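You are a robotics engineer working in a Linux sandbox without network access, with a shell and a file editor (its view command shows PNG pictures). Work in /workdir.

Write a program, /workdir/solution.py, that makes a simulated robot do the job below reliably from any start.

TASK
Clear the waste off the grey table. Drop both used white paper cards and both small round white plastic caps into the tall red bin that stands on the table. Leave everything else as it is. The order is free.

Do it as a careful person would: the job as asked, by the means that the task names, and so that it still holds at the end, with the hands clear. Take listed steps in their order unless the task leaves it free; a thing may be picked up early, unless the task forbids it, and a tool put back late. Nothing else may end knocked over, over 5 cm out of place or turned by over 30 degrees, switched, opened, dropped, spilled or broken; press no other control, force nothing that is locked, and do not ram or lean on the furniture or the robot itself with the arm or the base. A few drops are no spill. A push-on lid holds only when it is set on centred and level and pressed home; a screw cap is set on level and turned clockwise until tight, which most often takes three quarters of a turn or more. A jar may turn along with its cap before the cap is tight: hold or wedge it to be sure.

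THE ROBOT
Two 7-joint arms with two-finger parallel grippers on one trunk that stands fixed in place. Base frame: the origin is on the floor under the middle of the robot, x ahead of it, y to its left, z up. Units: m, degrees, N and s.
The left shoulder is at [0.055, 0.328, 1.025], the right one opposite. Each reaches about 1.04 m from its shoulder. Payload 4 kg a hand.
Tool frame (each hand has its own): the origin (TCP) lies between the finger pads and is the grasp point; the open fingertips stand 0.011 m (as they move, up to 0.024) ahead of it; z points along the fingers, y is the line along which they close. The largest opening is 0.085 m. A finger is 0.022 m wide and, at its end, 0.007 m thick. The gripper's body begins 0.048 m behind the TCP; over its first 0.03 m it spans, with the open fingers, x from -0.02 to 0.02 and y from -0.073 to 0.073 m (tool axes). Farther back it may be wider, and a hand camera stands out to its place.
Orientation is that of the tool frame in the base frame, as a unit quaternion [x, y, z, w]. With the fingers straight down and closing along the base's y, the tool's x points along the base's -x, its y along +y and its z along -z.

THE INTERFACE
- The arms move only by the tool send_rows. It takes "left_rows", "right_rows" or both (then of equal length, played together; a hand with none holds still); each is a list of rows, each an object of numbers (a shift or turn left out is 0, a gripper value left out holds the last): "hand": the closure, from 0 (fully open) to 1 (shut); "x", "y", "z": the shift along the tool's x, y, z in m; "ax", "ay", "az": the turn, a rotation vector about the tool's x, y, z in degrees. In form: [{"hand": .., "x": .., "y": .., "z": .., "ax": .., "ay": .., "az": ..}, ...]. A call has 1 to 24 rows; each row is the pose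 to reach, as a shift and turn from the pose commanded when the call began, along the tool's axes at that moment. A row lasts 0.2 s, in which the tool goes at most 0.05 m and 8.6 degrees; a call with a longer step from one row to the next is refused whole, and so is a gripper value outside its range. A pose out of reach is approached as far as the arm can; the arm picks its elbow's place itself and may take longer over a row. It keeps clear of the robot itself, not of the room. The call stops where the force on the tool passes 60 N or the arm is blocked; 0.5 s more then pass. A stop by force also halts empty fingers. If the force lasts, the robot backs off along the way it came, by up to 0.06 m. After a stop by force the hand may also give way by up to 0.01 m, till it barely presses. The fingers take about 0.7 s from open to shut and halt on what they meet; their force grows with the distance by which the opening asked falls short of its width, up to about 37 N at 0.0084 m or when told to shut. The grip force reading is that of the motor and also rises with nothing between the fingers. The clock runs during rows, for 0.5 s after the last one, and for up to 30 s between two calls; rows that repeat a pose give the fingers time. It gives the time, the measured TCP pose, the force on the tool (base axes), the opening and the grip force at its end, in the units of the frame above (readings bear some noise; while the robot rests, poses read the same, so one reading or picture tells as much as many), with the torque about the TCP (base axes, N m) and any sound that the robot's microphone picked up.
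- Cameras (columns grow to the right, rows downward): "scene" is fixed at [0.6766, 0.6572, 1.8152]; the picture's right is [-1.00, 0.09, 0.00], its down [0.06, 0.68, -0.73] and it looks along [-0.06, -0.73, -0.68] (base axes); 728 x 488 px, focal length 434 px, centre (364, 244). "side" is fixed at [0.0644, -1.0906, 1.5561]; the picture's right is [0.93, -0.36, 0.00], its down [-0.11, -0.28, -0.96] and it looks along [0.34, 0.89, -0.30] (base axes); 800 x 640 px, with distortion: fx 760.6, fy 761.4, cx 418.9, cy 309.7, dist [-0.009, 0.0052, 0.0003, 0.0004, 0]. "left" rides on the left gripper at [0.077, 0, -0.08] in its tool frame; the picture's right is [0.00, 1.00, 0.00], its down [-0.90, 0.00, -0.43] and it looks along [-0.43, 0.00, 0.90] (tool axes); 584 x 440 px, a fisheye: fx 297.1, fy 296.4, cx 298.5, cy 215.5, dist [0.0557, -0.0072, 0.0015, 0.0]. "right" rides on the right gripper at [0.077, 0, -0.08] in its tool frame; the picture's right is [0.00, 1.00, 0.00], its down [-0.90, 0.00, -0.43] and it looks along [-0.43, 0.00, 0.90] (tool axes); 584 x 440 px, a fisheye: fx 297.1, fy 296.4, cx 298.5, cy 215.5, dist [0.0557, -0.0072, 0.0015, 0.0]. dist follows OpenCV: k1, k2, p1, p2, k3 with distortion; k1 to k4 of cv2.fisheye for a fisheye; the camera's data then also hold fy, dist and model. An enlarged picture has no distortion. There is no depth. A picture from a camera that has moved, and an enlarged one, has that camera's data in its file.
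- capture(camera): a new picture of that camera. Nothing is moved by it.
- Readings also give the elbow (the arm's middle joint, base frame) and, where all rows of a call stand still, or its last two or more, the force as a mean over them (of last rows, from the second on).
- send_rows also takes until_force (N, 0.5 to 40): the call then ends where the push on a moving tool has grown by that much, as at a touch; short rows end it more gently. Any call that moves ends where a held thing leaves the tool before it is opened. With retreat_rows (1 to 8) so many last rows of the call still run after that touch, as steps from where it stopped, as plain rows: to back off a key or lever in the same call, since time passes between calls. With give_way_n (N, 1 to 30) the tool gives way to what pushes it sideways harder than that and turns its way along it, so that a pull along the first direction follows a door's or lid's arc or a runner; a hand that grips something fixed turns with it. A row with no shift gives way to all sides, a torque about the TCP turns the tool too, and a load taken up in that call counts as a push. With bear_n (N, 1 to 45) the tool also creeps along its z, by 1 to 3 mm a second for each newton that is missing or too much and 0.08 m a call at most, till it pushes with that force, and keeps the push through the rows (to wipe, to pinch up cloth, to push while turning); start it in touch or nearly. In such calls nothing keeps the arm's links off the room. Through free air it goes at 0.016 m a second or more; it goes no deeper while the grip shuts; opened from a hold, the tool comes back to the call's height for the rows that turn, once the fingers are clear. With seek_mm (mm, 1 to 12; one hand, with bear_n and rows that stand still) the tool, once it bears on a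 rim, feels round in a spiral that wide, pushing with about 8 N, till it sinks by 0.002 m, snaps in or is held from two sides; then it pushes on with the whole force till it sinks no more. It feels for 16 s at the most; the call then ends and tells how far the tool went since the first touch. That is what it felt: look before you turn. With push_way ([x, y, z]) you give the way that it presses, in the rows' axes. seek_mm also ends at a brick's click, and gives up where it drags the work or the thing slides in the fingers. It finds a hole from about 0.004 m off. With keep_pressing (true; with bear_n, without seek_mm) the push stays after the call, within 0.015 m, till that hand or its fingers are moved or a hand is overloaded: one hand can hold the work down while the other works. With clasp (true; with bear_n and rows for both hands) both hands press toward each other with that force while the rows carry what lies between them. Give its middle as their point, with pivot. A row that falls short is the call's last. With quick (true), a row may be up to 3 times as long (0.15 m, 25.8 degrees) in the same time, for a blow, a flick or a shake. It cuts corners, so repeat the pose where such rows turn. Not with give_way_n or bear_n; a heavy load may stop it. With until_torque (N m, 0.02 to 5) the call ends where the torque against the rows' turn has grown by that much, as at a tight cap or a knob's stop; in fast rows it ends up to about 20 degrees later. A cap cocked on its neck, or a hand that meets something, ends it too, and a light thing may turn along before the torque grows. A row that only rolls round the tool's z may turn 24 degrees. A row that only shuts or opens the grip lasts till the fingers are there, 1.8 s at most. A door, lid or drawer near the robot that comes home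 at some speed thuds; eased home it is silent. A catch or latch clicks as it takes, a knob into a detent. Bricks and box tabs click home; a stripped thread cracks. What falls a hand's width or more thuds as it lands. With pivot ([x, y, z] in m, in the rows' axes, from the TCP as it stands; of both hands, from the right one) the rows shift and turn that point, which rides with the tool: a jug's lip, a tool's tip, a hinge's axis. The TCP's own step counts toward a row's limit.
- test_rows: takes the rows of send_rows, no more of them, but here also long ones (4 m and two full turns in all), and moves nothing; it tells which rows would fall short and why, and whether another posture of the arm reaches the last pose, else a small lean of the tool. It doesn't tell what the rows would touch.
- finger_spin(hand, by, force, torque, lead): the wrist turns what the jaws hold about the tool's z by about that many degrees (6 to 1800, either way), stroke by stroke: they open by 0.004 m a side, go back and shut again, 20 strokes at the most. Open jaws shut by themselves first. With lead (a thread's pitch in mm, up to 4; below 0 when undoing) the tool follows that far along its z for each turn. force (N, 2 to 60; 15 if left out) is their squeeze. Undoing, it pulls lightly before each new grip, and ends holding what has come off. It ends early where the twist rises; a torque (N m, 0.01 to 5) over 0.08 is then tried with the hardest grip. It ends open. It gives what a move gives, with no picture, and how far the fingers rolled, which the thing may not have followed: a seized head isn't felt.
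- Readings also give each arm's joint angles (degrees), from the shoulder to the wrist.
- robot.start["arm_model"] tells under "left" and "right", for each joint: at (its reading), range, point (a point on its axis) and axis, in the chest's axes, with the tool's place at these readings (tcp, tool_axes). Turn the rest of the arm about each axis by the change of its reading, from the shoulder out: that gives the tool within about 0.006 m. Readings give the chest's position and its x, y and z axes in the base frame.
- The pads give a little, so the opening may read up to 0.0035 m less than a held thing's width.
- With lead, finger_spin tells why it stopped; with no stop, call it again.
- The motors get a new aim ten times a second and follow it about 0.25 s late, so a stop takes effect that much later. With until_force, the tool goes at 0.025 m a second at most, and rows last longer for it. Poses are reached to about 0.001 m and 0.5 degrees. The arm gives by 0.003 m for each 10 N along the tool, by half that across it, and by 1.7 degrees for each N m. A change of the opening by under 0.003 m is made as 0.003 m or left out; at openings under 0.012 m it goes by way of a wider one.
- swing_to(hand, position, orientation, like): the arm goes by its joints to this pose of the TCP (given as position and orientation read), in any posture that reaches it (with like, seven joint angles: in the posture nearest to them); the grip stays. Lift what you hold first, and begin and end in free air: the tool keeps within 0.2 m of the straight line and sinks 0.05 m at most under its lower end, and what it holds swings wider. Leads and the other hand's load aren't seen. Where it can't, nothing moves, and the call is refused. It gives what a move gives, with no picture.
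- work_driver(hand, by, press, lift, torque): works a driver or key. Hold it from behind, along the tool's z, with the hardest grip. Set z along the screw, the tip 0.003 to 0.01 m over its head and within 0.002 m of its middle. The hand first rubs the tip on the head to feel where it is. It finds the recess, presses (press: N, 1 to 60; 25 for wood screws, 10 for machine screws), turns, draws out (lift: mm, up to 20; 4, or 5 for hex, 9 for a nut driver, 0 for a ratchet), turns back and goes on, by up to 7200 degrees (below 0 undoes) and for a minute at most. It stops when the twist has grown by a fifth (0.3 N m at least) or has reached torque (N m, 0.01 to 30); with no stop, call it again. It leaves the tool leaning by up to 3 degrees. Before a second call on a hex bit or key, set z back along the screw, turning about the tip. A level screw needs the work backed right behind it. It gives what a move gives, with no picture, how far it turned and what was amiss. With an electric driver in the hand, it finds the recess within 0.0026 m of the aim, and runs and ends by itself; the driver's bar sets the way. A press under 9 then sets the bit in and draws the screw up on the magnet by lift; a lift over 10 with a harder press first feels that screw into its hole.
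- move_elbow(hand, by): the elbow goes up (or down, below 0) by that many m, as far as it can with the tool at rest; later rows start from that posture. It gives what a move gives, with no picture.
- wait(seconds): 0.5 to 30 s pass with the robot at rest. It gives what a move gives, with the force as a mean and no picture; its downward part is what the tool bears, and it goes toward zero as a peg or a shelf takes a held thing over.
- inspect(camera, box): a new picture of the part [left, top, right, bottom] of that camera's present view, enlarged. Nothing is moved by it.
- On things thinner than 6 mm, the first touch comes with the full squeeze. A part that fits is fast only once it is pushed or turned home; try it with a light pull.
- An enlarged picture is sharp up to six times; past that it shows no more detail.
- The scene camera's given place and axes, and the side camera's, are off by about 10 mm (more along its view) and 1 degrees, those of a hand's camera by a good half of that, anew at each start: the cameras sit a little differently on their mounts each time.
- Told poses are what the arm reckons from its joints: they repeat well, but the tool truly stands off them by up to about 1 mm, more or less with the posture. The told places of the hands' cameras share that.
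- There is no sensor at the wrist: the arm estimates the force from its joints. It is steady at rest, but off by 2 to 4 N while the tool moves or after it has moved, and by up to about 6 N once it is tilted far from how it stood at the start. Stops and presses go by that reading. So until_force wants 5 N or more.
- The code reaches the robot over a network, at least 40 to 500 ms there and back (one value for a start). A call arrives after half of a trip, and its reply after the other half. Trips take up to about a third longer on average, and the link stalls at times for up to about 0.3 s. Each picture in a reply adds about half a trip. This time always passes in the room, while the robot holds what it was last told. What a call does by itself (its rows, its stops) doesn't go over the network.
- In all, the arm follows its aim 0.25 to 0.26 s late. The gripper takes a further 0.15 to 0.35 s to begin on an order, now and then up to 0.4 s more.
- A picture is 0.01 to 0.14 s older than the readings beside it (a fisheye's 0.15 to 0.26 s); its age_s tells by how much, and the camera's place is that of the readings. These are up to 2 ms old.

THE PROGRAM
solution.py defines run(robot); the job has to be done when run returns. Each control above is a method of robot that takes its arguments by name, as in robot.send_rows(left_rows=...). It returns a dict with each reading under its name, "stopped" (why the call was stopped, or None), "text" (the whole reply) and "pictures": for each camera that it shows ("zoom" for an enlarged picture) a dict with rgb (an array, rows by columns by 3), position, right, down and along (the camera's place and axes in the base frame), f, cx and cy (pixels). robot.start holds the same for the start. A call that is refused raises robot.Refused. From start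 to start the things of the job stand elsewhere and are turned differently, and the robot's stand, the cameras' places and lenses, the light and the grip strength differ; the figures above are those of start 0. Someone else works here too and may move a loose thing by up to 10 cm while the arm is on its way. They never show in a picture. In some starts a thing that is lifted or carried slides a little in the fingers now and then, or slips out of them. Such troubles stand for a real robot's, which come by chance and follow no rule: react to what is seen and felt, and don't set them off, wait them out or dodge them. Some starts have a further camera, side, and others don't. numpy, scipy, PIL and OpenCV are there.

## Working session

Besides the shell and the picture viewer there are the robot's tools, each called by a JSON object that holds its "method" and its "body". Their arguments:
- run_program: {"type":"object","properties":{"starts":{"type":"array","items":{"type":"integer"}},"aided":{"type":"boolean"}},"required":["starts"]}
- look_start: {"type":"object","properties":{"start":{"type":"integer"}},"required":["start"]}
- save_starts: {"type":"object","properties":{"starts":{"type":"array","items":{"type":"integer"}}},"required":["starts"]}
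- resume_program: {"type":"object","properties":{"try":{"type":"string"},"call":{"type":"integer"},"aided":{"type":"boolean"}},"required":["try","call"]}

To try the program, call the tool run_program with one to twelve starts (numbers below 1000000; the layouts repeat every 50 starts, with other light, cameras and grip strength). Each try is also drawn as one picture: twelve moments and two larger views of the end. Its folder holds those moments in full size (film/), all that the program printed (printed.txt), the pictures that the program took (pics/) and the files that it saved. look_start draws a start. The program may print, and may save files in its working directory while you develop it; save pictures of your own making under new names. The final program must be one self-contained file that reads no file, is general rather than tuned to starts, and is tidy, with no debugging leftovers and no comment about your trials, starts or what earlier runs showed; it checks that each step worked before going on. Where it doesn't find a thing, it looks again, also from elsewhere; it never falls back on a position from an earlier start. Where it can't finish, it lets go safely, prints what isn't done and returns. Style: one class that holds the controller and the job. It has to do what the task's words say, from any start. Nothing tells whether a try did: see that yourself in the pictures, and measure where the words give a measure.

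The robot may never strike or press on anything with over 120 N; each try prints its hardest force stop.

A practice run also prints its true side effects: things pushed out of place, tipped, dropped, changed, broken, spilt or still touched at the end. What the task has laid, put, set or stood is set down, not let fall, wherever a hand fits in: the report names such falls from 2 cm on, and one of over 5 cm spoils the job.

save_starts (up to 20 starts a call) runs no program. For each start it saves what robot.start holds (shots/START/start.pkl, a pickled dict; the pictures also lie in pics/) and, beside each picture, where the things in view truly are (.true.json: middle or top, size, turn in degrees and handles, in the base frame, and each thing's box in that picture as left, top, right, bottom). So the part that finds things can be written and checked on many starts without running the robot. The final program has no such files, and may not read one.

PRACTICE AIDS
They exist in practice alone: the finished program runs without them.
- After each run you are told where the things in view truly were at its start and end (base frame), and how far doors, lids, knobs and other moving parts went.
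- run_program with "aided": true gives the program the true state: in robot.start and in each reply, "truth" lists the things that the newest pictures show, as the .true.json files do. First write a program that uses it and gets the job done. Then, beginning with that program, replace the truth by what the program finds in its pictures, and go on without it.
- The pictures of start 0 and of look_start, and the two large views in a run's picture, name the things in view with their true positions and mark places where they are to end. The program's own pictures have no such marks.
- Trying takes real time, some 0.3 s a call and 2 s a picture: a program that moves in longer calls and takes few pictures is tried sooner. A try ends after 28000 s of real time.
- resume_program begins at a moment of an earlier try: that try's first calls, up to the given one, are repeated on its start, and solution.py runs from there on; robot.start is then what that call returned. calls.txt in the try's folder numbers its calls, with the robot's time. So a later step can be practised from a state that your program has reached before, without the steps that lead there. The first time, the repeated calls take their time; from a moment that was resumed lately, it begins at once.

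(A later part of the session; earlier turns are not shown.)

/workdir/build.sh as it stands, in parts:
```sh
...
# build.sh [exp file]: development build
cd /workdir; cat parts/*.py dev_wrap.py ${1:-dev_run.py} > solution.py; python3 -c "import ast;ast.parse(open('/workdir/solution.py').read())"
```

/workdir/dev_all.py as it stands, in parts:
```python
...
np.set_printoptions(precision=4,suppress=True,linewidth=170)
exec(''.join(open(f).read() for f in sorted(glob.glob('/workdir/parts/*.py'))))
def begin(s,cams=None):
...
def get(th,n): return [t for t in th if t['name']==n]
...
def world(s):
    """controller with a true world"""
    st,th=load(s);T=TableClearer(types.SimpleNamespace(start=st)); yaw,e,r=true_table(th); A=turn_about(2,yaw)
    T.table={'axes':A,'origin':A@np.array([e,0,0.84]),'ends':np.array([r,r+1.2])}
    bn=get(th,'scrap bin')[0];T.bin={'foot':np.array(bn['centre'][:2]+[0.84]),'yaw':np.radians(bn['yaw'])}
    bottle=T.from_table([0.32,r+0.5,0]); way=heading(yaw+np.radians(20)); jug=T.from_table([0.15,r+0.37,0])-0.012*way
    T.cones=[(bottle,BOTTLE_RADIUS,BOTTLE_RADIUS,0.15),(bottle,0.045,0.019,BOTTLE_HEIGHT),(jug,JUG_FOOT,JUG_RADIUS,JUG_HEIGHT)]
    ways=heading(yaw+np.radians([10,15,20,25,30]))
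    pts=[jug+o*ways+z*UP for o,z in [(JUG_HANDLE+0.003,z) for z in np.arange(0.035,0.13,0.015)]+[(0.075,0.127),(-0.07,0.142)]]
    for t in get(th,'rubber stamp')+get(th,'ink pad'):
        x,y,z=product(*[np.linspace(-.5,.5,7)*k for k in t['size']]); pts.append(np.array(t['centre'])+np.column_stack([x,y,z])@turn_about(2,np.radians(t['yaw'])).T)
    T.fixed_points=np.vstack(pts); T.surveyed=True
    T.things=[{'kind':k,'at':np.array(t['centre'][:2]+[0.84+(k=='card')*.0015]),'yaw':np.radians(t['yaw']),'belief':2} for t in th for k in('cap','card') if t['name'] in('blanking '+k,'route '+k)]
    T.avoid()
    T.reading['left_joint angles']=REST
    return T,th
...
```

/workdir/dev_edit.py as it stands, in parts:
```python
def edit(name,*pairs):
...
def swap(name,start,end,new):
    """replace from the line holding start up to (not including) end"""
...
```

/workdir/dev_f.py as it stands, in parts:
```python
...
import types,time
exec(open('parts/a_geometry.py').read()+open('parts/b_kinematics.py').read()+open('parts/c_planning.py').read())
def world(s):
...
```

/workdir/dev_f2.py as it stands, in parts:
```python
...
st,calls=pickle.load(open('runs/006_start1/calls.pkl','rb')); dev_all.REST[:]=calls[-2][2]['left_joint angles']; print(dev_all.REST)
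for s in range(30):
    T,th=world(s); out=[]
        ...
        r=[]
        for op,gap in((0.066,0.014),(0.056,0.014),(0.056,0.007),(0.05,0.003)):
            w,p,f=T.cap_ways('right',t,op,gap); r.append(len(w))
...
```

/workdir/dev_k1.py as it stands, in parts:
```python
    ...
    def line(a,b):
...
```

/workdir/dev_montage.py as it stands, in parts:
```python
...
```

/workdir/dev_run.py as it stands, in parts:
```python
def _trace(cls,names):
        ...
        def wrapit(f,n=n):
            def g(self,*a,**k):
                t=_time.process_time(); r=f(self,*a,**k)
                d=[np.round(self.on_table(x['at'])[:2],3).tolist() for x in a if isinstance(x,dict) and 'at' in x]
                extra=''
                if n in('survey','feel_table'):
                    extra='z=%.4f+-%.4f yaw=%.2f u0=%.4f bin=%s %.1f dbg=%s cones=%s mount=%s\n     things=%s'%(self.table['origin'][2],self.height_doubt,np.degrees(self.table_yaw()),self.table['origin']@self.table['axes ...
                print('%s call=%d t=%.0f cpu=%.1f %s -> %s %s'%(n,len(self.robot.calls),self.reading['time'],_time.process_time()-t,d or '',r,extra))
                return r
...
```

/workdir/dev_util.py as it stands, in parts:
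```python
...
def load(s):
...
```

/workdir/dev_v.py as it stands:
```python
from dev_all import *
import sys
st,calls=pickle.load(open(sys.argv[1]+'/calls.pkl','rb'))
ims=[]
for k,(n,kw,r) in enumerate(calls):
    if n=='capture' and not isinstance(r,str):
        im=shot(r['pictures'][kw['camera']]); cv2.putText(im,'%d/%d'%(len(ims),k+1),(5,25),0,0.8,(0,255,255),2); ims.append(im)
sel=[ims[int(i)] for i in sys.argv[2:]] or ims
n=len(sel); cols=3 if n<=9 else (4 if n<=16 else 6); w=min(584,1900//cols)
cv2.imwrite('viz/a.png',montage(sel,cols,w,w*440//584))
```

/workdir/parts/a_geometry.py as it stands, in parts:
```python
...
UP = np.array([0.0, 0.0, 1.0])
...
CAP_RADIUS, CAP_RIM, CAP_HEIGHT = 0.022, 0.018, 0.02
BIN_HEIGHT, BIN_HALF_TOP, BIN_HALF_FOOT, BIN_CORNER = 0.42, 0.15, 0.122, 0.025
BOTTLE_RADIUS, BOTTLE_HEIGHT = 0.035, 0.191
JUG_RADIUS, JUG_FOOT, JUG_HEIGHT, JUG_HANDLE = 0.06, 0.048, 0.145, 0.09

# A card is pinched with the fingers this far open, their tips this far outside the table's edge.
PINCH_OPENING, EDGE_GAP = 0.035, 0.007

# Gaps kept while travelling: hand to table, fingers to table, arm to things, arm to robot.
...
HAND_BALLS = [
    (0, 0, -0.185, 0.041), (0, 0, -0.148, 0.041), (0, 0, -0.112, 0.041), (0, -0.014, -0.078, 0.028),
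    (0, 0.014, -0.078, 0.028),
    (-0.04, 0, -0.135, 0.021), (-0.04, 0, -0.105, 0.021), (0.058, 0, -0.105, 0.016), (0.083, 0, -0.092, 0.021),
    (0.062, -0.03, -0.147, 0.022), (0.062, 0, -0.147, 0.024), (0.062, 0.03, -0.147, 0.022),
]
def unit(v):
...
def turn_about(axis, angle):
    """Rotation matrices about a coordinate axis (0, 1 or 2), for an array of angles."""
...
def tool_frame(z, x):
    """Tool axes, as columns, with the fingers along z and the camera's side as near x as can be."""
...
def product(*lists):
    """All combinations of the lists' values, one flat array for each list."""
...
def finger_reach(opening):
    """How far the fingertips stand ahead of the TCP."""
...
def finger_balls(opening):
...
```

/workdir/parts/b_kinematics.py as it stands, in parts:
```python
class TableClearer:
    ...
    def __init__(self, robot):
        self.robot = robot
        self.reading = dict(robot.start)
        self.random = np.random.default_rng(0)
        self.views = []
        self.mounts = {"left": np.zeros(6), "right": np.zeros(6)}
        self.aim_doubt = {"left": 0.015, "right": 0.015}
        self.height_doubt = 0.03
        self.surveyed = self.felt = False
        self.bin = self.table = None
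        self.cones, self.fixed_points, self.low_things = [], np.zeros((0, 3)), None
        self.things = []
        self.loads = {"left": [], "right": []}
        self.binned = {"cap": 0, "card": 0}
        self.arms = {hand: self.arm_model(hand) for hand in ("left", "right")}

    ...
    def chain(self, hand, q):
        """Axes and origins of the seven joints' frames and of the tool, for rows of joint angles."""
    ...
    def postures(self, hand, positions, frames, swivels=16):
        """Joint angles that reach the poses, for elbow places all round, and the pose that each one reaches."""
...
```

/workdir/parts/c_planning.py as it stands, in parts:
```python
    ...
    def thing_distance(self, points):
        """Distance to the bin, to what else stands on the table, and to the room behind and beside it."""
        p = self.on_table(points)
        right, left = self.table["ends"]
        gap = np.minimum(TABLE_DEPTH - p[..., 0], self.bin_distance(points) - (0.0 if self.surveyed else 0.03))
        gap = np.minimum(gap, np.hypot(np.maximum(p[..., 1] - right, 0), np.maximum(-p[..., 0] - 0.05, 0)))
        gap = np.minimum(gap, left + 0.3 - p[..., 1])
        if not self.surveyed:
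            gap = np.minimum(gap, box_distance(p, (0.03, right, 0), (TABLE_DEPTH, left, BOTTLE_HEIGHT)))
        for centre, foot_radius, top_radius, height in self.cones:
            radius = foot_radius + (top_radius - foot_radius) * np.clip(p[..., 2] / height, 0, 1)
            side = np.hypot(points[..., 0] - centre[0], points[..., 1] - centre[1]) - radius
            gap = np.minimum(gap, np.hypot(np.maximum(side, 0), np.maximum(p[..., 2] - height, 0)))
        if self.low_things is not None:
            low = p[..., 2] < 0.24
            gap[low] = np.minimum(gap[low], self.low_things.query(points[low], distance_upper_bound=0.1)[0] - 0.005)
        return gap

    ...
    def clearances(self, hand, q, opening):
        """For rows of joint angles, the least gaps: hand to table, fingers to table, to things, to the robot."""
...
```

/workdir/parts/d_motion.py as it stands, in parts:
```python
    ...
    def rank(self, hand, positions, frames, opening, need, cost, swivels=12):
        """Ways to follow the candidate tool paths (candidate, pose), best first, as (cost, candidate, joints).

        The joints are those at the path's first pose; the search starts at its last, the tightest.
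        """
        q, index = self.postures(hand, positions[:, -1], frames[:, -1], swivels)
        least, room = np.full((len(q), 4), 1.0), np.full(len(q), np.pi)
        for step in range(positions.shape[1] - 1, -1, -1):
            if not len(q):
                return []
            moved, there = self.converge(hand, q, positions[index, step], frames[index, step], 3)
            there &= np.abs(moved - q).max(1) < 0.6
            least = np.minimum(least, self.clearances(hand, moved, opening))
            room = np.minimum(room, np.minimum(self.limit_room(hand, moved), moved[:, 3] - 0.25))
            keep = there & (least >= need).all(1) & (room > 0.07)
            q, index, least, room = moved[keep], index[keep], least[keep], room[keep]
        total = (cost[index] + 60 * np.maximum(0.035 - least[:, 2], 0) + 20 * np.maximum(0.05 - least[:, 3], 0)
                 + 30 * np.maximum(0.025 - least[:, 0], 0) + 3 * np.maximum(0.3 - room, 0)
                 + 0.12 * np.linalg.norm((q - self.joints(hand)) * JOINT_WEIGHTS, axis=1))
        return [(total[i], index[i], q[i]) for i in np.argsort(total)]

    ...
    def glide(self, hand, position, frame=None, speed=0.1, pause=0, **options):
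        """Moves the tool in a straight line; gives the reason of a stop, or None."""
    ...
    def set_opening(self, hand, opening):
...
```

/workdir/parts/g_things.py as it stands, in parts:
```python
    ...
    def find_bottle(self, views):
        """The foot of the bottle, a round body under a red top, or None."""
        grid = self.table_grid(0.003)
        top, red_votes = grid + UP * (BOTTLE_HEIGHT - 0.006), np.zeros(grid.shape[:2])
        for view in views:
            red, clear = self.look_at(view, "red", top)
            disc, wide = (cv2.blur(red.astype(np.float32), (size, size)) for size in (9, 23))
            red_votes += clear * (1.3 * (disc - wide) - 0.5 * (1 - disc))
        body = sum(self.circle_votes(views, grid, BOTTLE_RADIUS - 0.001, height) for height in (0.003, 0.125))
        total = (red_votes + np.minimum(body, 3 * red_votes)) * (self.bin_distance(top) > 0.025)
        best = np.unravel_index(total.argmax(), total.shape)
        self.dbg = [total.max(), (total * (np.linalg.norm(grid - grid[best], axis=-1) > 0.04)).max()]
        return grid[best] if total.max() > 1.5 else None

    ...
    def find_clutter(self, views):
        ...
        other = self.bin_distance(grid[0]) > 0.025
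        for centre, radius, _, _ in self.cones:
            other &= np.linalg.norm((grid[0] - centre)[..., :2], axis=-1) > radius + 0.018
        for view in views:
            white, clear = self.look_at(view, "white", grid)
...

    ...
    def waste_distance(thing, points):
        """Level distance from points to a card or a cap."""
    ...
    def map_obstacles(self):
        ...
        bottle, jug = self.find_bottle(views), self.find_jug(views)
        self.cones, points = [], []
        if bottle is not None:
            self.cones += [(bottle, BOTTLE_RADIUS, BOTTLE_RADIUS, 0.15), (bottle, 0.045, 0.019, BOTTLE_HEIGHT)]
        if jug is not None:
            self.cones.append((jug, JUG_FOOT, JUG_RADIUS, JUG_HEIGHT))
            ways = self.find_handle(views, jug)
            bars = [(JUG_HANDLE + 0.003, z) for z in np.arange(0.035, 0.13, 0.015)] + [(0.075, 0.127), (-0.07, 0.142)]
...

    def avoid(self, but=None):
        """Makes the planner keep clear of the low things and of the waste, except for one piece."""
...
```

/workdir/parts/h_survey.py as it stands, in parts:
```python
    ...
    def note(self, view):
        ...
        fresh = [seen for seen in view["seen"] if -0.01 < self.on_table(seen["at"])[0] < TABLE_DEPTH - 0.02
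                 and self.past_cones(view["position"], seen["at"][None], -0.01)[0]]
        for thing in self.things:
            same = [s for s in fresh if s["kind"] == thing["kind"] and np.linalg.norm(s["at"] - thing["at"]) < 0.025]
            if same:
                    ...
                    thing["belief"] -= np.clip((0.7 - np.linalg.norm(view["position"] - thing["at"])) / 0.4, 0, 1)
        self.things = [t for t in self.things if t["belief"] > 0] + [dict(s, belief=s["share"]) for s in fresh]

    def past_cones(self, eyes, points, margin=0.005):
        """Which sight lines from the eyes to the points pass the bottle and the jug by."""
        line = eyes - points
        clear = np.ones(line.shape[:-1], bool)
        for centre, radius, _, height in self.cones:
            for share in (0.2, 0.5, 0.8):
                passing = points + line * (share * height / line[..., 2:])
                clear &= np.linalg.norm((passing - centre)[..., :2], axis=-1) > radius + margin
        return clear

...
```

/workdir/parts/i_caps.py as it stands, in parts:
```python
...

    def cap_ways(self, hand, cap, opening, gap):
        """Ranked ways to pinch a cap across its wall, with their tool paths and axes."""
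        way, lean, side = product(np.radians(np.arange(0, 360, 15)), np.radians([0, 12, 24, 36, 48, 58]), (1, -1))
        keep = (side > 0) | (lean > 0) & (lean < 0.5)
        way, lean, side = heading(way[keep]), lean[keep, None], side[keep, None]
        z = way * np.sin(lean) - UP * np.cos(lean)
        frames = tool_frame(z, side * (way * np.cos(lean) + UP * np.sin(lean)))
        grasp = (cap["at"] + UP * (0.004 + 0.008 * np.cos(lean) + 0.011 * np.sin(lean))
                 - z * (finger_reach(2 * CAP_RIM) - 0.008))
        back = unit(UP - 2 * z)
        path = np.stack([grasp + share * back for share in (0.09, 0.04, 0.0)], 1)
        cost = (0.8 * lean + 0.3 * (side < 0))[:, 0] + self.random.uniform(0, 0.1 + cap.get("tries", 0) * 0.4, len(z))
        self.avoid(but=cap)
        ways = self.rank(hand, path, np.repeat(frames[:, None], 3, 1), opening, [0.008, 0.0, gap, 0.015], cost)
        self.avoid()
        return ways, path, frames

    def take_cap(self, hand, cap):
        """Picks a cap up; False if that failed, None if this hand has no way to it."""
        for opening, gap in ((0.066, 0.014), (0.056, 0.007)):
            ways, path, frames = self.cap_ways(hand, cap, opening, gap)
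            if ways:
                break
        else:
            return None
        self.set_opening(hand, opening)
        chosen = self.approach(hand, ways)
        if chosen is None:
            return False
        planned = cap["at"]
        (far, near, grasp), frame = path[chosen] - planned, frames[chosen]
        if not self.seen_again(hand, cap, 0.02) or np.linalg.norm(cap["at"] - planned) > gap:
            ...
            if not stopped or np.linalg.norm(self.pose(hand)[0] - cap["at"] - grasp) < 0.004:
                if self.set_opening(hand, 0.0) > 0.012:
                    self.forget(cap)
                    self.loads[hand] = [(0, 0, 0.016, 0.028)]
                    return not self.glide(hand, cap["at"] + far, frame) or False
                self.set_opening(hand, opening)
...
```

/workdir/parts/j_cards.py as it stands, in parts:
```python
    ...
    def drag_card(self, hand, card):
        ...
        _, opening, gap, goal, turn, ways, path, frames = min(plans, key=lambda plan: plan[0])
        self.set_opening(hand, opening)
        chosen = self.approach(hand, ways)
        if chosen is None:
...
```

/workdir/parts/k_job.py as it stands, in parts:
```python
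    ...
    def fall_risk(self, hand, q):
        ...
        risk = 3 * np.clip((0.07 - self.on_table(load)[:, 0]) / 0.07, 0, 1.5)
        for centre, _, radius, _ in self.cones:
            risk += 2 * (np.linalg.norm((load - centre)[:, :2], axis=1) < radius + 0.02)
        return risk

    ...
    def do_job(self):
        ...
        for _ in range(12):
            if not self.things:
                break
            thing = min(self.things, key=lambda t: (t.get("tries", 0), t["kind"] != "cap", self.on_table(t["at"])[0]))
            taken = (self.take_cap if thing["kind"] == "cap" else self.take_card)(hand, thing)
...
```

```bash
cd /workdir && python3 - <<'E'
from dev_edit import *
edit('a_geometry.py',
("BOTTLE_RADIUS, BOTTLE_HEIGHT = 0.035, 0.191\n","BOTTLE_RADIUS, BOTTLE_HEIGHT = 0.034, 0.191\n"),
("JUG_HANDLE = 0.06, 0.048, 0.145, 0.09\n","""JUG_HANDLE = 0.06, 0.048, 0.145, 0.09
# Outlines of the round things: heights, and the radius at each.
BOTTLE_SHAPE = ((0.0, 0.13, 0.168, BOTTLE_HEIGHT), (BOTTLE_RADIUS, BOTTLE_RADIUS, 0.018, 0.018))
JUG_SHAPE = ((0.0, JUG_HEIGHT), (JUG_FOOT, JUG_RADIUS))
"""))
swap('c_planning.py','        for centre, foot_radius, top_radius, height in self.cones:','        if self.low_things','''        for centre, heights, radii in self.tall_things:
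            side = np.hypot(points[..., 0] - centre[0], points[..., 1] - centre[1]) - np.interp(p[..., 2], heights, radii)
            gap = np.minimum(gap, np.hypot(np.maximum(side, 0), np.maximum(p[..., 2] - heights[-1], 0)))
''')
edit('b_kinematics.py',('self.cones, self.fixed','self.tall_things, self.fixed'))
edit('g_things.py',
('''        for centre, radius, _, _ in self.cones:
            other &= np.linalg.norm((grid[0] - centre)[..., :2], axis=-1) > radius + 0.018''','''        for centre, _, radii in self.tall_things:
            other &= np.linalg.norm((grid[0] - centre)[..., :2], axis=-1) > max(radii) + 0.018'''),
('''        self.cones, points = [], []
        if bottle is not None:
            self.cones += [(bottle, BOTTLE_RADIUS, BOTTLE_RADIUS, 0.15), (bottle, 0.045, 0.019, BOTTLE_HEIGHT)]
        if jug is not None:
            self.cones.append((jug, JUG_FOOT, JUG_RADIUS, JUG_HEIGHT))
''','''        self.tall_things = [(foot, *shape) for foot, shape in ((bottle, BOTTLE_SHAPE), (jug, JUG_SHAPE)) if foot is not None]
        points = []
        if jug is not None:
'''),
('''        for thing in self.things:
            if thing is not but and''','''        for thing in self.waste():
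            if thing is not but and'''),
('BOTTLE_RADIUS - 0.001, height','BOTTLE_RADIUS, height'))
edit('h_survey.py',
('''        for centre, radius, _, height in self.cones:
            for share in (0.2, 0.5, 0.8):
                passing = points + line * (share * height / line[..., 2:])
                clear &= np.linalg.norm((passing - centre)[..., :2], axis=-1) > radius + margin
''','''        for centre, heights, radii in self.tall_things:
            for height in np.linspace(0.1, 0.9, 5) * heights[-1]:
                passing = points + line * (centre[2] + height - points[..., 2:]) / line[..., 2:]
                clear &= np.linalg.norm((passing - centre)[..., :2], axis=-1) > np.interp(height, heights, radii) + margin
'''),
('''        self.things = [t for t in self.things if t["belief"] > 0] + [dict(s, belief=s["share"]) for s in fresh]
''','''        things = [t for t in self.things if t["belief"] > 0] + [dict(s, belief=s["share"]) for s in fresh]
        self.things = [t for t in things if t["belief"] >= 0.7
                       or not any(o["belief"] > t["belief"] and self.waste_distance(o, t["at"]) < 0.015 for o in things)]

    def waste(self):
        """The cards and caps that have been seen well enough to count on."""
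        return [thing for thing in self.things if thing["belief"] >= 0.7]
'''))
import re
for f in ('h_survey.py',):
    p='/workdir/parts/'+f; s=open(p).read().replace('past_cones','past_tall_things'); open(p,'w').write(s)
edit('k_job.py',('''        for centre, _, radius, _ in self.cones:
            risk += 2 * (np.linalg.norm((load - centre)[:, :2], axis=1) < radius + 0.02)''','''        for centre, _, radii in self.tall_things:
            risk += 2 * (np.linalg.norm((load - centre)[:, :2], axis=1) < max(radii) + 0.02)'''),
('if not self.things:','if not self.waste():'),('min(self.things, key','min(self.waste(), key'))
edit('j_cards.py',('for thing in self.things:','for thing in self.waste():'))
edit('d_motion.py',
('''        q, index = self.postures(hand, positions[:, -1], frames[:, -1], swivels)
''','''        wrist = positions[:, -1] - frames[:, -1, :, 2] * np.ptp(self.arms[hand]["points"][5:, 2])
        near = np.flatnonzero(np.linalg.norm(wrist - self.arms[hand]["points"][1], axis=1)
                              < np.ptp(self.arms[hand]["points"][1:6, 2]))
        balls = np.array(HAND_BALLS + finger_balls(opening) + self.loads[hand])
        gaps = self.thing_distance(positions[near, :, None] + balls[:, :3] @ np.swapaxes(frames[near], -1, -2))
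        gaps = (gaps - balls[:, 3]).min((1, 2))
        near = near[np.argsort(cost[near] + 60 * np.maximum(0.035 - gaps, 0) + 1e3 * (gaps < need[2]))]
        near = near[:min((gaps >= need[2]).sum(), 500)]
        if not len(near):
            return []
        q, index = self.postures(hand, positions[near, -1], frames[near, -1], swivels)
        index = near[index]
'''))
swap('i_caps.py','    def cap_ways(','        self.set_opening(hand, opening)\n        chosen','''    def cap_ways(self, hand, cap, opening, gap):
        """Ranked ways to pinch a cap, with their tool paths and axes: across it, or by its wall if opened little."""
        by_wall = opening < 2 * CAP_RADIUS
        way, lean, slant, rise = product(
            np.radians(np.arange(0, 360, 10)), np.radians(np.arange(-32, 57, 8)),
            np.radians(np.arange(-48, 49, 12) if by_wall else [-9, 0, 9]), (0.0, 1.0))
        frames = turn_about(2, way) @ turn_about(0, slant) @ turn_about(1, -lean) @ tool_frame(-UP, (1, 0, 0))
        x, y, z = np.moveaxis(frames, -1, 0)
        height = 0.004 + np.abs(frames[:, 2]) @ [0.011, opening / 2 + 0.007, 0.008]
        grasp = cap["at"] + height[:, None] * UP - z * (finger_reach(min(opening, 2 * CAP_RIM)) - 0.008)
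        if by_wall:
            grasp -= np.where(y[:, 2:] < 0, -1, 1) * unit(y * [1, 1, 0]) * CAP_RIM
        back = unit(rise[:, None] * UP - z)
        path = np.stack([grasp + share * back for share in (0.085, 0.04, 0.0)], 1)
        steep = unit(path[:, 0] + 0.077 * x - 0.08 * z - cap["at"])[:, 2]
        cost = 0.8 * np.abs(lean) + 3 * np.abs(slant) + 4 * np.maximum(0.75 - steep, 0)
        cost += self.random.uniform(0, 0.1 + 0.4 * cap.get("tries", 0), len(z))
        self.avoid(but=cap)
        ways = self.rank(hand, path, np.repeat(frames[:, None], 3, 1), opening, [0.008, 0.0, gap, 0.015], cost)
        self.avoid()
        return ways, path, frames

    def take_cap(self, hand, cap):
        """Picks a cap up; False if that failed, None if this hand has no way to it."""
        for opening, gap in ((0.066, 0.015), (0.056, 0.008), (0.016, 0.01), (0.016, 0.004)):
            ways, path, frames = self.cap_ways(hand, cap, opening, gap)
            if ways:
                break
        else:
            return None
''')
edit('i_caps.py',('if self.set_opening(hand, 0.0) > 0.012:','if self.set_opening(hand, 0.0) > (0.012 if opening > 0.04 else 0.001):'),
('return not self.glide(hand, cap["at"] + far, frame) or False','return not self.glide(hand, cap["at"] + far, frame)'))
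s=open('dev_all.py').read()
s=s.replace("T.cones=[(bottle,BOTTLE_RADIUS,BOTTLE_RADIUS,0.15),(bottle,0.045,0.019,BOTTLE_HEIGHT),(jug,JUG_FOOT,JUG_RADIUS,JUG_HEIGHT)]","T.tall_things=[(bottle,*BOTTLE_SHAPE),(jug,*JUG_SHAPE)]")
open('dev_all.py','w').write(s)
s=open('dev_run.py').read().replace("self.cones[1:]","self.tall_things"); open('dev_run.py','w').write(s)
s=open('dev_f2.py').read().replace("((0.066,0.014),(0.056,0.014),(0.056,0.007),(0.05,0.003))","((0.066,0.015),(0.056,0.008),(0.016,0.01),(0.016,0.004))").replace("range(30)","(1,6,8,11,12,21,25,27)"); open('dev_f2.py','w').write(s)
E
time python3 dev_f2.py && ./build.sh
```

```text
[-135.3, -16.7, -45.2, 95.5, -11.8, 96.1, -90.1]
1 [([0.404, -0.23], [0, 0, 151], [0.26, 0.7, -0.66])]
8 [([0.389, -0.252], [9, 83], [-0.14, 0.01, -0.99])]
11 [([0.402, -0.257], [0, 94], [-0.06, 0.2, -0.98])]
real	0m15.524s
user	0m14.636s
sys	0m1.067s
```

{"method": "run_program", "body": {"starts": [3], "aided": true}}

```text
start 3: the program ran to its end; ended at 330 s after 130 calls; force stops 0; side effects: route card on the floor; route card was dropped, not set down; picture: runs/007_start3/film.png
truly, at the start (base frame, m): blanking cap middle [0.519, -0.248, 0.85], turned -54.0 degrees; scrap bin middle [0.799, -0.044, 1.05], turned 82.0 degrees; blanking cap middle [0.62, -0.266, 0.85], turned -22.0 degrees; route card middle [0.53, 0.1, 0.841], turned -90.0 degrees; route card middle [0.53, -0.06, 0.841], turned -86.0 degrees; measuring jug middle [0.6, -0.43, 0.912], turned 20.0 degrees; rubber stamp middle [0.56, 0.27, 0.879], turned -90.0 degrees; bottle cap middle [0.77, -0.3, 1.023], turned -90.0 degrees; ink pad middle [0.71, 0.25, 0.848], turned -180.0 degrees
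truly, at the end (base frame, m): blanking cap middle [0.51, -0.247, 0.86], turned -89.0 degrees; scrap bin middle [0.799, -0.044, 1.05], turned 82.0 degrees; blanking cap middle [0.619, -0.27, 0.86], turned 91.0 degrees; route card middle [0.648, 0.189, 0.85], turned -116.0 degrees; route card middle [0.201, -0.064, 0.001], turned 98.0 degrees
7 dbg=[5.3 0.6 4.3 1.4] cones=[[0.769, -0.303], [0.586, -0.435]] mount=[ 0.0027  0.0057 -0.0021 -0.006   0.0021 -0.0001]
     things=[('card', [0.53, 0.099], 2.0), ('card', [0.531, -0.062], 2.0), ('cap', [0.519, -0.249], 2.0), ('cap', [0.62, -0.266], 2.0), ('card', [0.902, -0.671], 0.7)]
seen_again call=38 t=99 cpu=0.2 [[0.068, -0.25]] -> True 
seen_again call=41 t=103 cpu=0.2 [[0.068, -0.25]] -> True 
take_cap call=44 t=110 cpu=2.8 [[0.068, -0.25]] -> True 
bin_load call=44 t=110 cpu=0.0  -> False 
seen_again call=52 t=126 cpu=0.2 [[0.169, -0.268]] -> True 
seen_again call=55 t=130 cpu=0.1 [[0.168, -0.268]] -> True 
take_cap call=58 t=138 cpu=2.6 [[0.168, -0.268]] -> True 
bin_load call=58 t=138 cpu=0.0  -> False 
seen_again call=68 t=162 cpu=0.2 [[0.079, -0.061]] -> True 
  [70 send_rows r] t=166.9 p=[0.5313, -0.0602, 0.8569] F=[-0.9, 0.4, 1.1] op=0.0756 g=0 q=[4, 53, -51, 80, 42, 67, 124] stop=stopped in row 7 (right hand): the force on the tool changed by as much as was asked; the commanded pose now lies on the row's line, as far along as the tool got 
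  [72 send_rows r] t=171.6 p=[0.4687, -0.0613, 0.8968] F=[-2.6, 0.2, 0.0] op=0.0752 g=0 q=[5, 42, -47, 90, 33, 63, 94] stop=stopped in row 3 (right hand): the held thing left the tool; the commanded pose is now the measured one 
seen_again call=75 t=174 cpu=0.2 [[0.023, -0.061]] -> True 
drag_card call=75 t=174 cpu=2.4 [[0.023, -0.061]] -> True 
take_card call=86 t=196 cpu=2.9 [[0.023, -0.061]] -> True 
  [swing_to] REFUSED it found no way there; nothing moved
bin_load call=92 t=239 cpu=34.2  -> False 
seen_again call=101 t=260 cpu=0.2 [[0.079, 0.098]] -> True 
  [103 send_rows r] t=265.1 p=[0.5294, 0.0987, 0.857] F=[-2.4, 0.4, 2.6] op=0.0752 g=1 q=[63, 62, 57, 57, -48, 82, -18] stop=stopped in row 7 (right hand): the force on the tool changed by as much as was asked; the commanded pose now lies on the row's line, as far along as the tool got 
  [105 send_rows r] t=270.0 p=[0.4727, 0.0992, 0.8878] F=[-1.4, -0.1, -0.4] op=0.0749 g=0 q=[69, 53, 52, 67, -40, 77, 9] stop=stopped in row 3 (right hand): the held thing left the tool; the commanded pose is now the measured one 
seen_again call=108 t=273 cpu=0.2 [[0.025, 0.098]] -> True 
drag_card call=108 t=273 cpu=2.2 [[0.025, 0.098]] -> True 
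take_card call=120 t=299 cpu=2.6 [[0.025, 0.098]] -> True 
  [swing_to] REFUSED it found no way there; nothing moved
bin_load call=123 t=316 cpu=10.2  -> False 
rest call=130 t=330 cpu=0.0  -> True 
{'cap': 0, 'card': 0}
```

View /workdir/runs/007_start3/film.png

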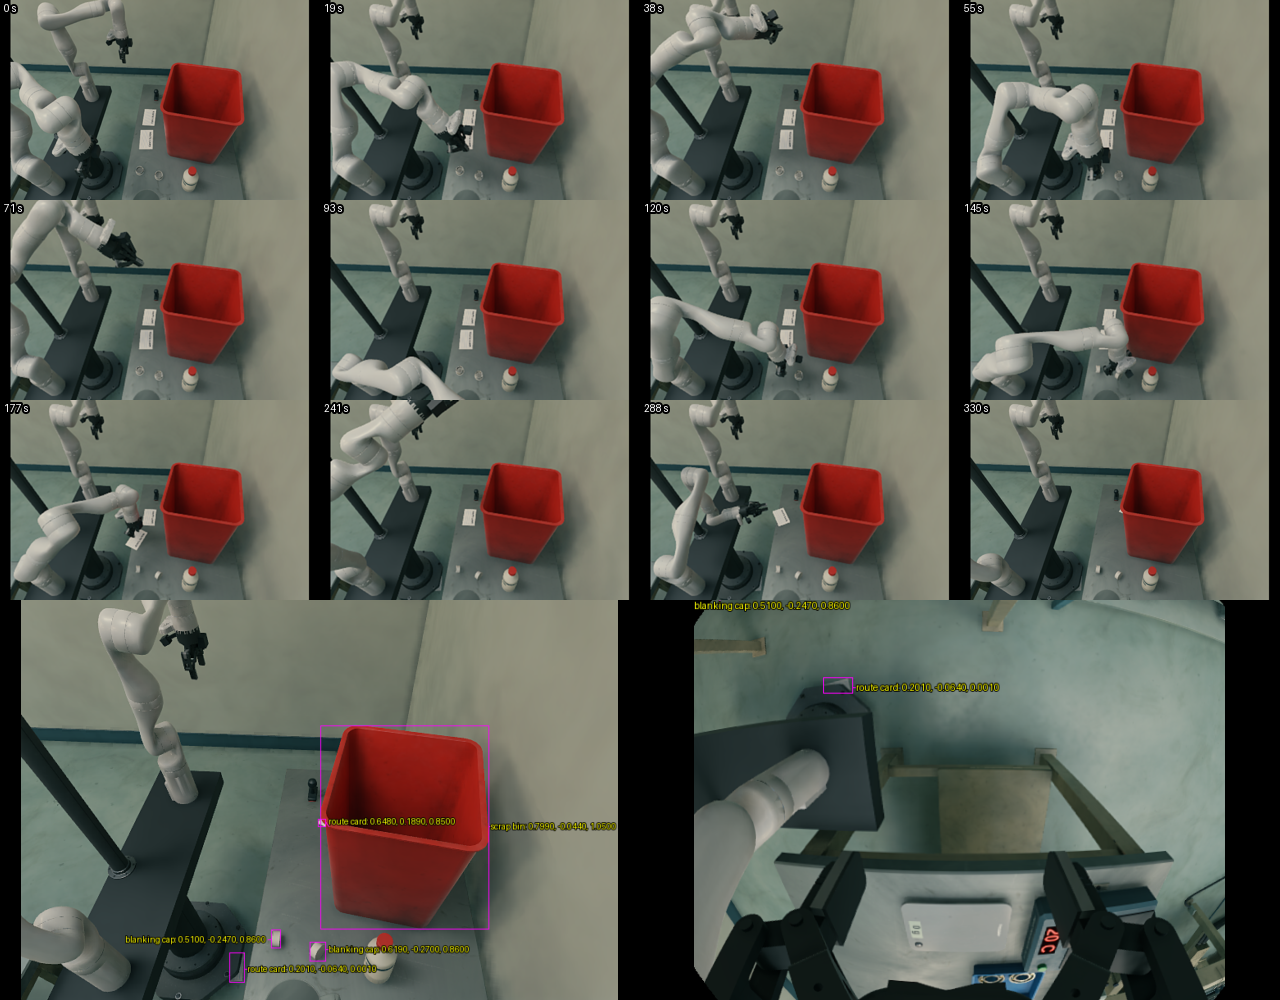

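```bash
cd /workdir && head -c 1500 runs/007_start3/printed.txt; cat > dev_calls.py <<'E'
from dev_all import *
import sys
st,calls=pickle.load(open(sys.argv[1]+'/calls.pkl','rb'))
a,b=int(sys.argv[2]),int(sys.argv[3])
for k in range(a,b+1):
    n,kw,r=calls[k-1]
    if isinstance(r,str): print(k,n,r,np.round(kw.get('position',0),3),np.round(kw.get('like',0))); continue
    h=kw.get('hand') or kw.get('camera') or ('left' if 'left_rows' in kw else 'right')
    if h+'_position' not in r: print(k,n); continue
    print(k,n,'t=%.1f'%r['time'],r[h+'_position'],'F',r[h+'_contact_force'],'op',r[h+'_opening'],'g',r[h+'_grip_force'],np.round(r[h+'_joint angles']).astype(int),'dq %.0f'%np.abs(np.array(kw['like'])-r[h+'_joint angles']).max() if 'like' in kw else '',(r['stopped'] or '')[:70],{k:v for k,v in r.items() if not k.startswith(('time','left','right','chest','stopped','text','pictures','truth'))} or '')
E
python3 dev_calls.py runs/007_start3 40 46; python3 dev_calls.py runs/007_start3 78 93;  python3 dev_calls.py runs/007_start3 118 124
```

```text
rest call=1 t=6 cpu=0.0  -> True 
   view gain 0.335 [ 0.12 -0.27  0.31]
   view gain 0.23 [ 0.04 -0.15  0.38]
   view gain 0.128 [-0.01  0.16  0.31]
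   view gain 0.105 [ 0.33 -0.33  0.32]
   view gain 0.077 [ 0.12 -0.38  0.34]
   view gain 0.081 [0.08 0.15 0.28]
survey call=26 t=66 cpu=9.5  -> None z=0.8403+-0.0015 yaw=0.01 u0=0.4513 bin=[ 0.797 -0.047] -8.6 dbg=[5.4 0.6 4.3 1.4] cones=[[0.769, -0.303], [0.586, -0.435]] mount=[ 0.0028  0.0057 -0.0025 -0.0061  0.0019 -0.    ]
     things=[('card', [0.53, 0.098], 2.0), ('card', [0.53, -0.062], 2.0), ('cap', [0.519, -0.249], 2.0), ('cap', [0.62, -0.266], 2.0), ('card', [0.901, -0.671], 0.7)]
  [32 send_rows r] t=85.0 p=[0.6914, -0.5643, 0.8642] F=[-2.2, 0.4, 1.5] op=0.0000 g=24 q=[-11, 62, 30, 41, -26, 82, 31] stop=stopped in row 10 (right hand): the force on the tool changed by as much as was asked; the commanded pose now lies on the row's line, as far along as the tool got 
feel_table call=33 t=87 cpu=1.9  -> None z=0.8396+-0.0005 yaw=0.01 u0=0.4513 bin=[ 0.796 -0.047] -8.7 dbg=[5.3 0.6 4.3 1.4] cones=[[0.769, -0.303], [0.586, -0.435]] mount=[ 0.0027  0.0057 -0.0021 -0.006   0.0021 -0.0001]
     things=[('card', [0.53, 0.099], 2.0), ('card', [0.531, -0.062], 2.0), ('cap', [0.519, -0.249], 2.0), ('cap', [0.62, -0.266], 2.0), ('card', [0.902, -0.671], 0.7)]
seen_again call=38 t=99 cpu=0.2 [[0.068, -0.25]] -> True 
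seen_again call=41 t=103 cpu=0.2 [[0.068, -0.25]] -> True 
take_cap call=44 t=110 cpu=2.8 [[0.068, -0.25]] -> True 40 wait t=103.1 [0.5195, -0.2496, 0.9077] F [-1.1, 0.9, 1.5] op 0.0665 g 0.0 [10 29  0 94  0 56  0]   
41 capture
42 send_rows t=106.6 [0.5195, -0.2493, 0.867] F [-1.8, -0.6, 0.2] op 0.0665 g 0.0 [10 32  0 98  0 50  0]   
43 send_rows t=108.5 [0.5196, -0.2493, 0.8673] F [-1.8, -0.6, 0.2] op 0.0367 g 29.6 [10 32  0 98  0 50  0]   
44 send_rows t=110.5 [0.5182, -0.2497, 0.9524] F [-1.6, 1.3, 1.6] op 0.0367 g 29.0 [10 26  0 91  0 63  0]   
45 send_rows t=112.8 [0.5181, -0.2497, 0.9519] F [-1.6, 1.2, 1.6] op 0.0851 g 0.0 [10 26  0 91  0 63  0]   
46 wait t=114.1 [0.5181, -0.2497, 0.9519] F [-1.6, 1.2, 1.7] op 0.0851 g 0.0 [10 26  0 91  0 63  0]   
78 swing_to t=183.4 [0.3697, -0.0753, 0.9024] F [-2.7, -2.8, 5.3] op 0.0353 g 0.1 [ 81  63  -4 110  68  96  94] dq 1  
79 wait t=184.8 [0.3697, -0.0754, 0.902] F [-2.7, -2.8, 5.3] op 0.0353 g 0.0 [ 81  63  -4 110  68  96  94]   
80 capture
81 send_rows t=187.1 [0.3691, -0.0756, 0.8425] F [-2.8, -3.3, 5.8] op 0.0353 g 0.0 [ 81  72  -4 106  68  94  91]   
82 send_rows t=190.3 [0.4171, -0.0875, 0.8418] F [-3.1, -2.4, 5.2] op 0.0353 g 0.1 [ 76  72  -1 107  73  91  91]   
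83 wait t=191.7 [0.417, -0.0875, 0.8418] F [-3.1, -2.5, 5.2] op 0.0353 g 0.1 [ 76  72  -1 107  73  91  91]   
84 capture
85 send_rows t=194.2 [0.417, -0.0875, 0.8418] F [-3.2, -2.5, 5.2] op 0.0024 g 22.9 [ 76  72  -1 107  73  91  91]   
86 send_rows t=196.0 [0.4178, -0.0886, 0.9126] F [-1.7, -1.8, 5.9] op 0.0024 g 23.4 [ 76  62  -1 112  74  93  96]   
87 swing_to t=227.9 [0.4694, -0.1395, 0.9468] F [-3.0, -0.5, 4.3] op 0.0024 g 22.8 [ 73  56  14 101  61  85 112] dq 0  
88 swing_to t=231.0 [0.4749, 0.0268, 1.0236] F [-0.3, -1.5, 2.2] op 0.0024 g 22.9 [ 86  32  40  86  20  58 134] dq 0  
89 swing_to t=234.4 [0.5246, 0.1198, 1.4349] F [-1.2, -5.0, 2.7] op 0.0024 g 22.8 [ 94   8  59  71 -17  31 154] dq 8  
90 swing_to t=236.6 [0.4914, 0.066, 1.6397] F [-2.3, -5.7, 2.5] op 0.0024 g 23.2 [111  -5  69  69 -43  12 157] dq 2  
91 swing_to t=238.8 [0.5755, -0.0728, 1.7024] F [-3.2, -5.7, 4.4] op 0.0024 g 22.8 [125 -17  77  67 -62  -5 152] dq 4  
92 swing_to refused:it found no way there; nothing moved [ 0.721 -0.141  1.571] [142. -30.  86.  65. -88. -25. 154.]
93 send_rows t=241.5 [0.5757, -0.0726, 1.7023] F [-2.6, -5.6, 4.7] op 0.0851 g 0.1 [126 -17  77  68 -61  -7 151]   {'heard': 'thud, thud'}
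118 capture
119 send_rows t=297.4 [0.4178, 0.1304, 0.842] F [-2.3, -4.3, 3.8] op 0.0024 g 23.3 [ 81  72   1 113 117  91  84]   
120 send_rows t=299.3 [0.4181, 0.1307, 0.9126] F [-2.1, -3.7, 4.0] op 0.0024 g 22.8 [ 81  61   1 118 118  89  90]   
121 swing_to t=312.6 [0.5444, 0.229, 1.1385] F [-2.8, -6.3, 5.6] op 0.0024 g 22.6 [ 70  46   2  90 122  73  54] dq 0  
122 swing_to t=315.6 [0.6116, 0.1551, 1.5165] F [-2.6, -4.6, 4.6] op 0.0024 g 22.9 [ 59  31   2  63 128  58  17] dq 1  
123 swing_to refused:it found no way there; nothing moved [ 0.709 -0.046  1.287] [ 22.  36. -39.  32.  54.  81. -39.]
124 send_rows t=318.3 [0.6116, 0.1552, 1.5163] F [-2.9, -4.9, 4.9] op 0.0847 g 0.0 [ 59  31   2  63 128  58  17]   {'heard': 'thud, thud'}
```

```bash
cd /workdir
cat > dev_x.py <<'E'
from dev_all import *
T,th=world(3)
print(np.degrees(T.arms['right']['range']).round().tolist())
for a,b in (([125,-17,77,67,-62,-5,152],[142,-30,86,65,-88,-25,154]),([59,31,2,63,128,58,17],[22,36,-39,32,54,81,-39])):
    q=np.radians(np.linspace(a,b,5)); print(np.hstack([T.clearances('right',q,0),T.chain('right',q)[1][:,7],T.chain('right',q)[1][:,3],T.chain('right',q)[0][:,7,:,2]]).round(3))
E
python3 dev_x.py; python3 dev_v.py runs/007_start3
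```

```text
[[-175.0, 175.0], [-126.0, 126.0], [-175.0, 175.0], [2.0, 145.0], [-175.0, 175.0], [-117.0, 117.0], [-175.0, 175.0]]
[[ 0.443  0.844  0.358  0.139  0.574 -0.075  1.705  0.136 -0.42   1.429  0.735  0.511  0.446]
 [ 0.437  0.831  0.343  0.139  0.61  -0.105  1.692  0.157 -0.432  1.422  0.787  0.447  0.425]
 [ 0.428  0.804  0.319  0.139  0.649 -0.128  1.664  0.179 -0.44   1.413  0.841  0.396  0.368]
 [ 0.417  0.765  0.281  0.139  0.688 -0.141  1.623  0.204 -0.445  1.403  0.89   0.362  0.279]
 [ 0.407  0.714  0.237  0.139  0.723 -0.143  1.571  0.228 -0.447  1.392  0.924  0.348  0.161]]
[[ 0.45   0.657  0.192  0.075  0.607  0.157  1.517  0.176 -0.147  1.385  0.86   0.119  0.496]
 [ 0.437  0.614  0.141  0.122  0.674  0.066  1.475  0.209 -0.163  1.381  0.96  -0.118  0.255]
 [ 0.425  0.548  0.094  0.139  0.714 -0.004  1.407  0.239 -0.185  1.377  0.967 -0.239 -0.086]
 [ 0.414  0.476  0.064  0.139  0.724 -0.04   1.336  0.266 -0.212  1.372  0.877 -0.196 -0.438]
 [ 0.405  0.43   0.038  0.139  0.708 -0.043  1.293  0.289 -0.245  1.368  0.714  0.009 -0.7  ]]
```

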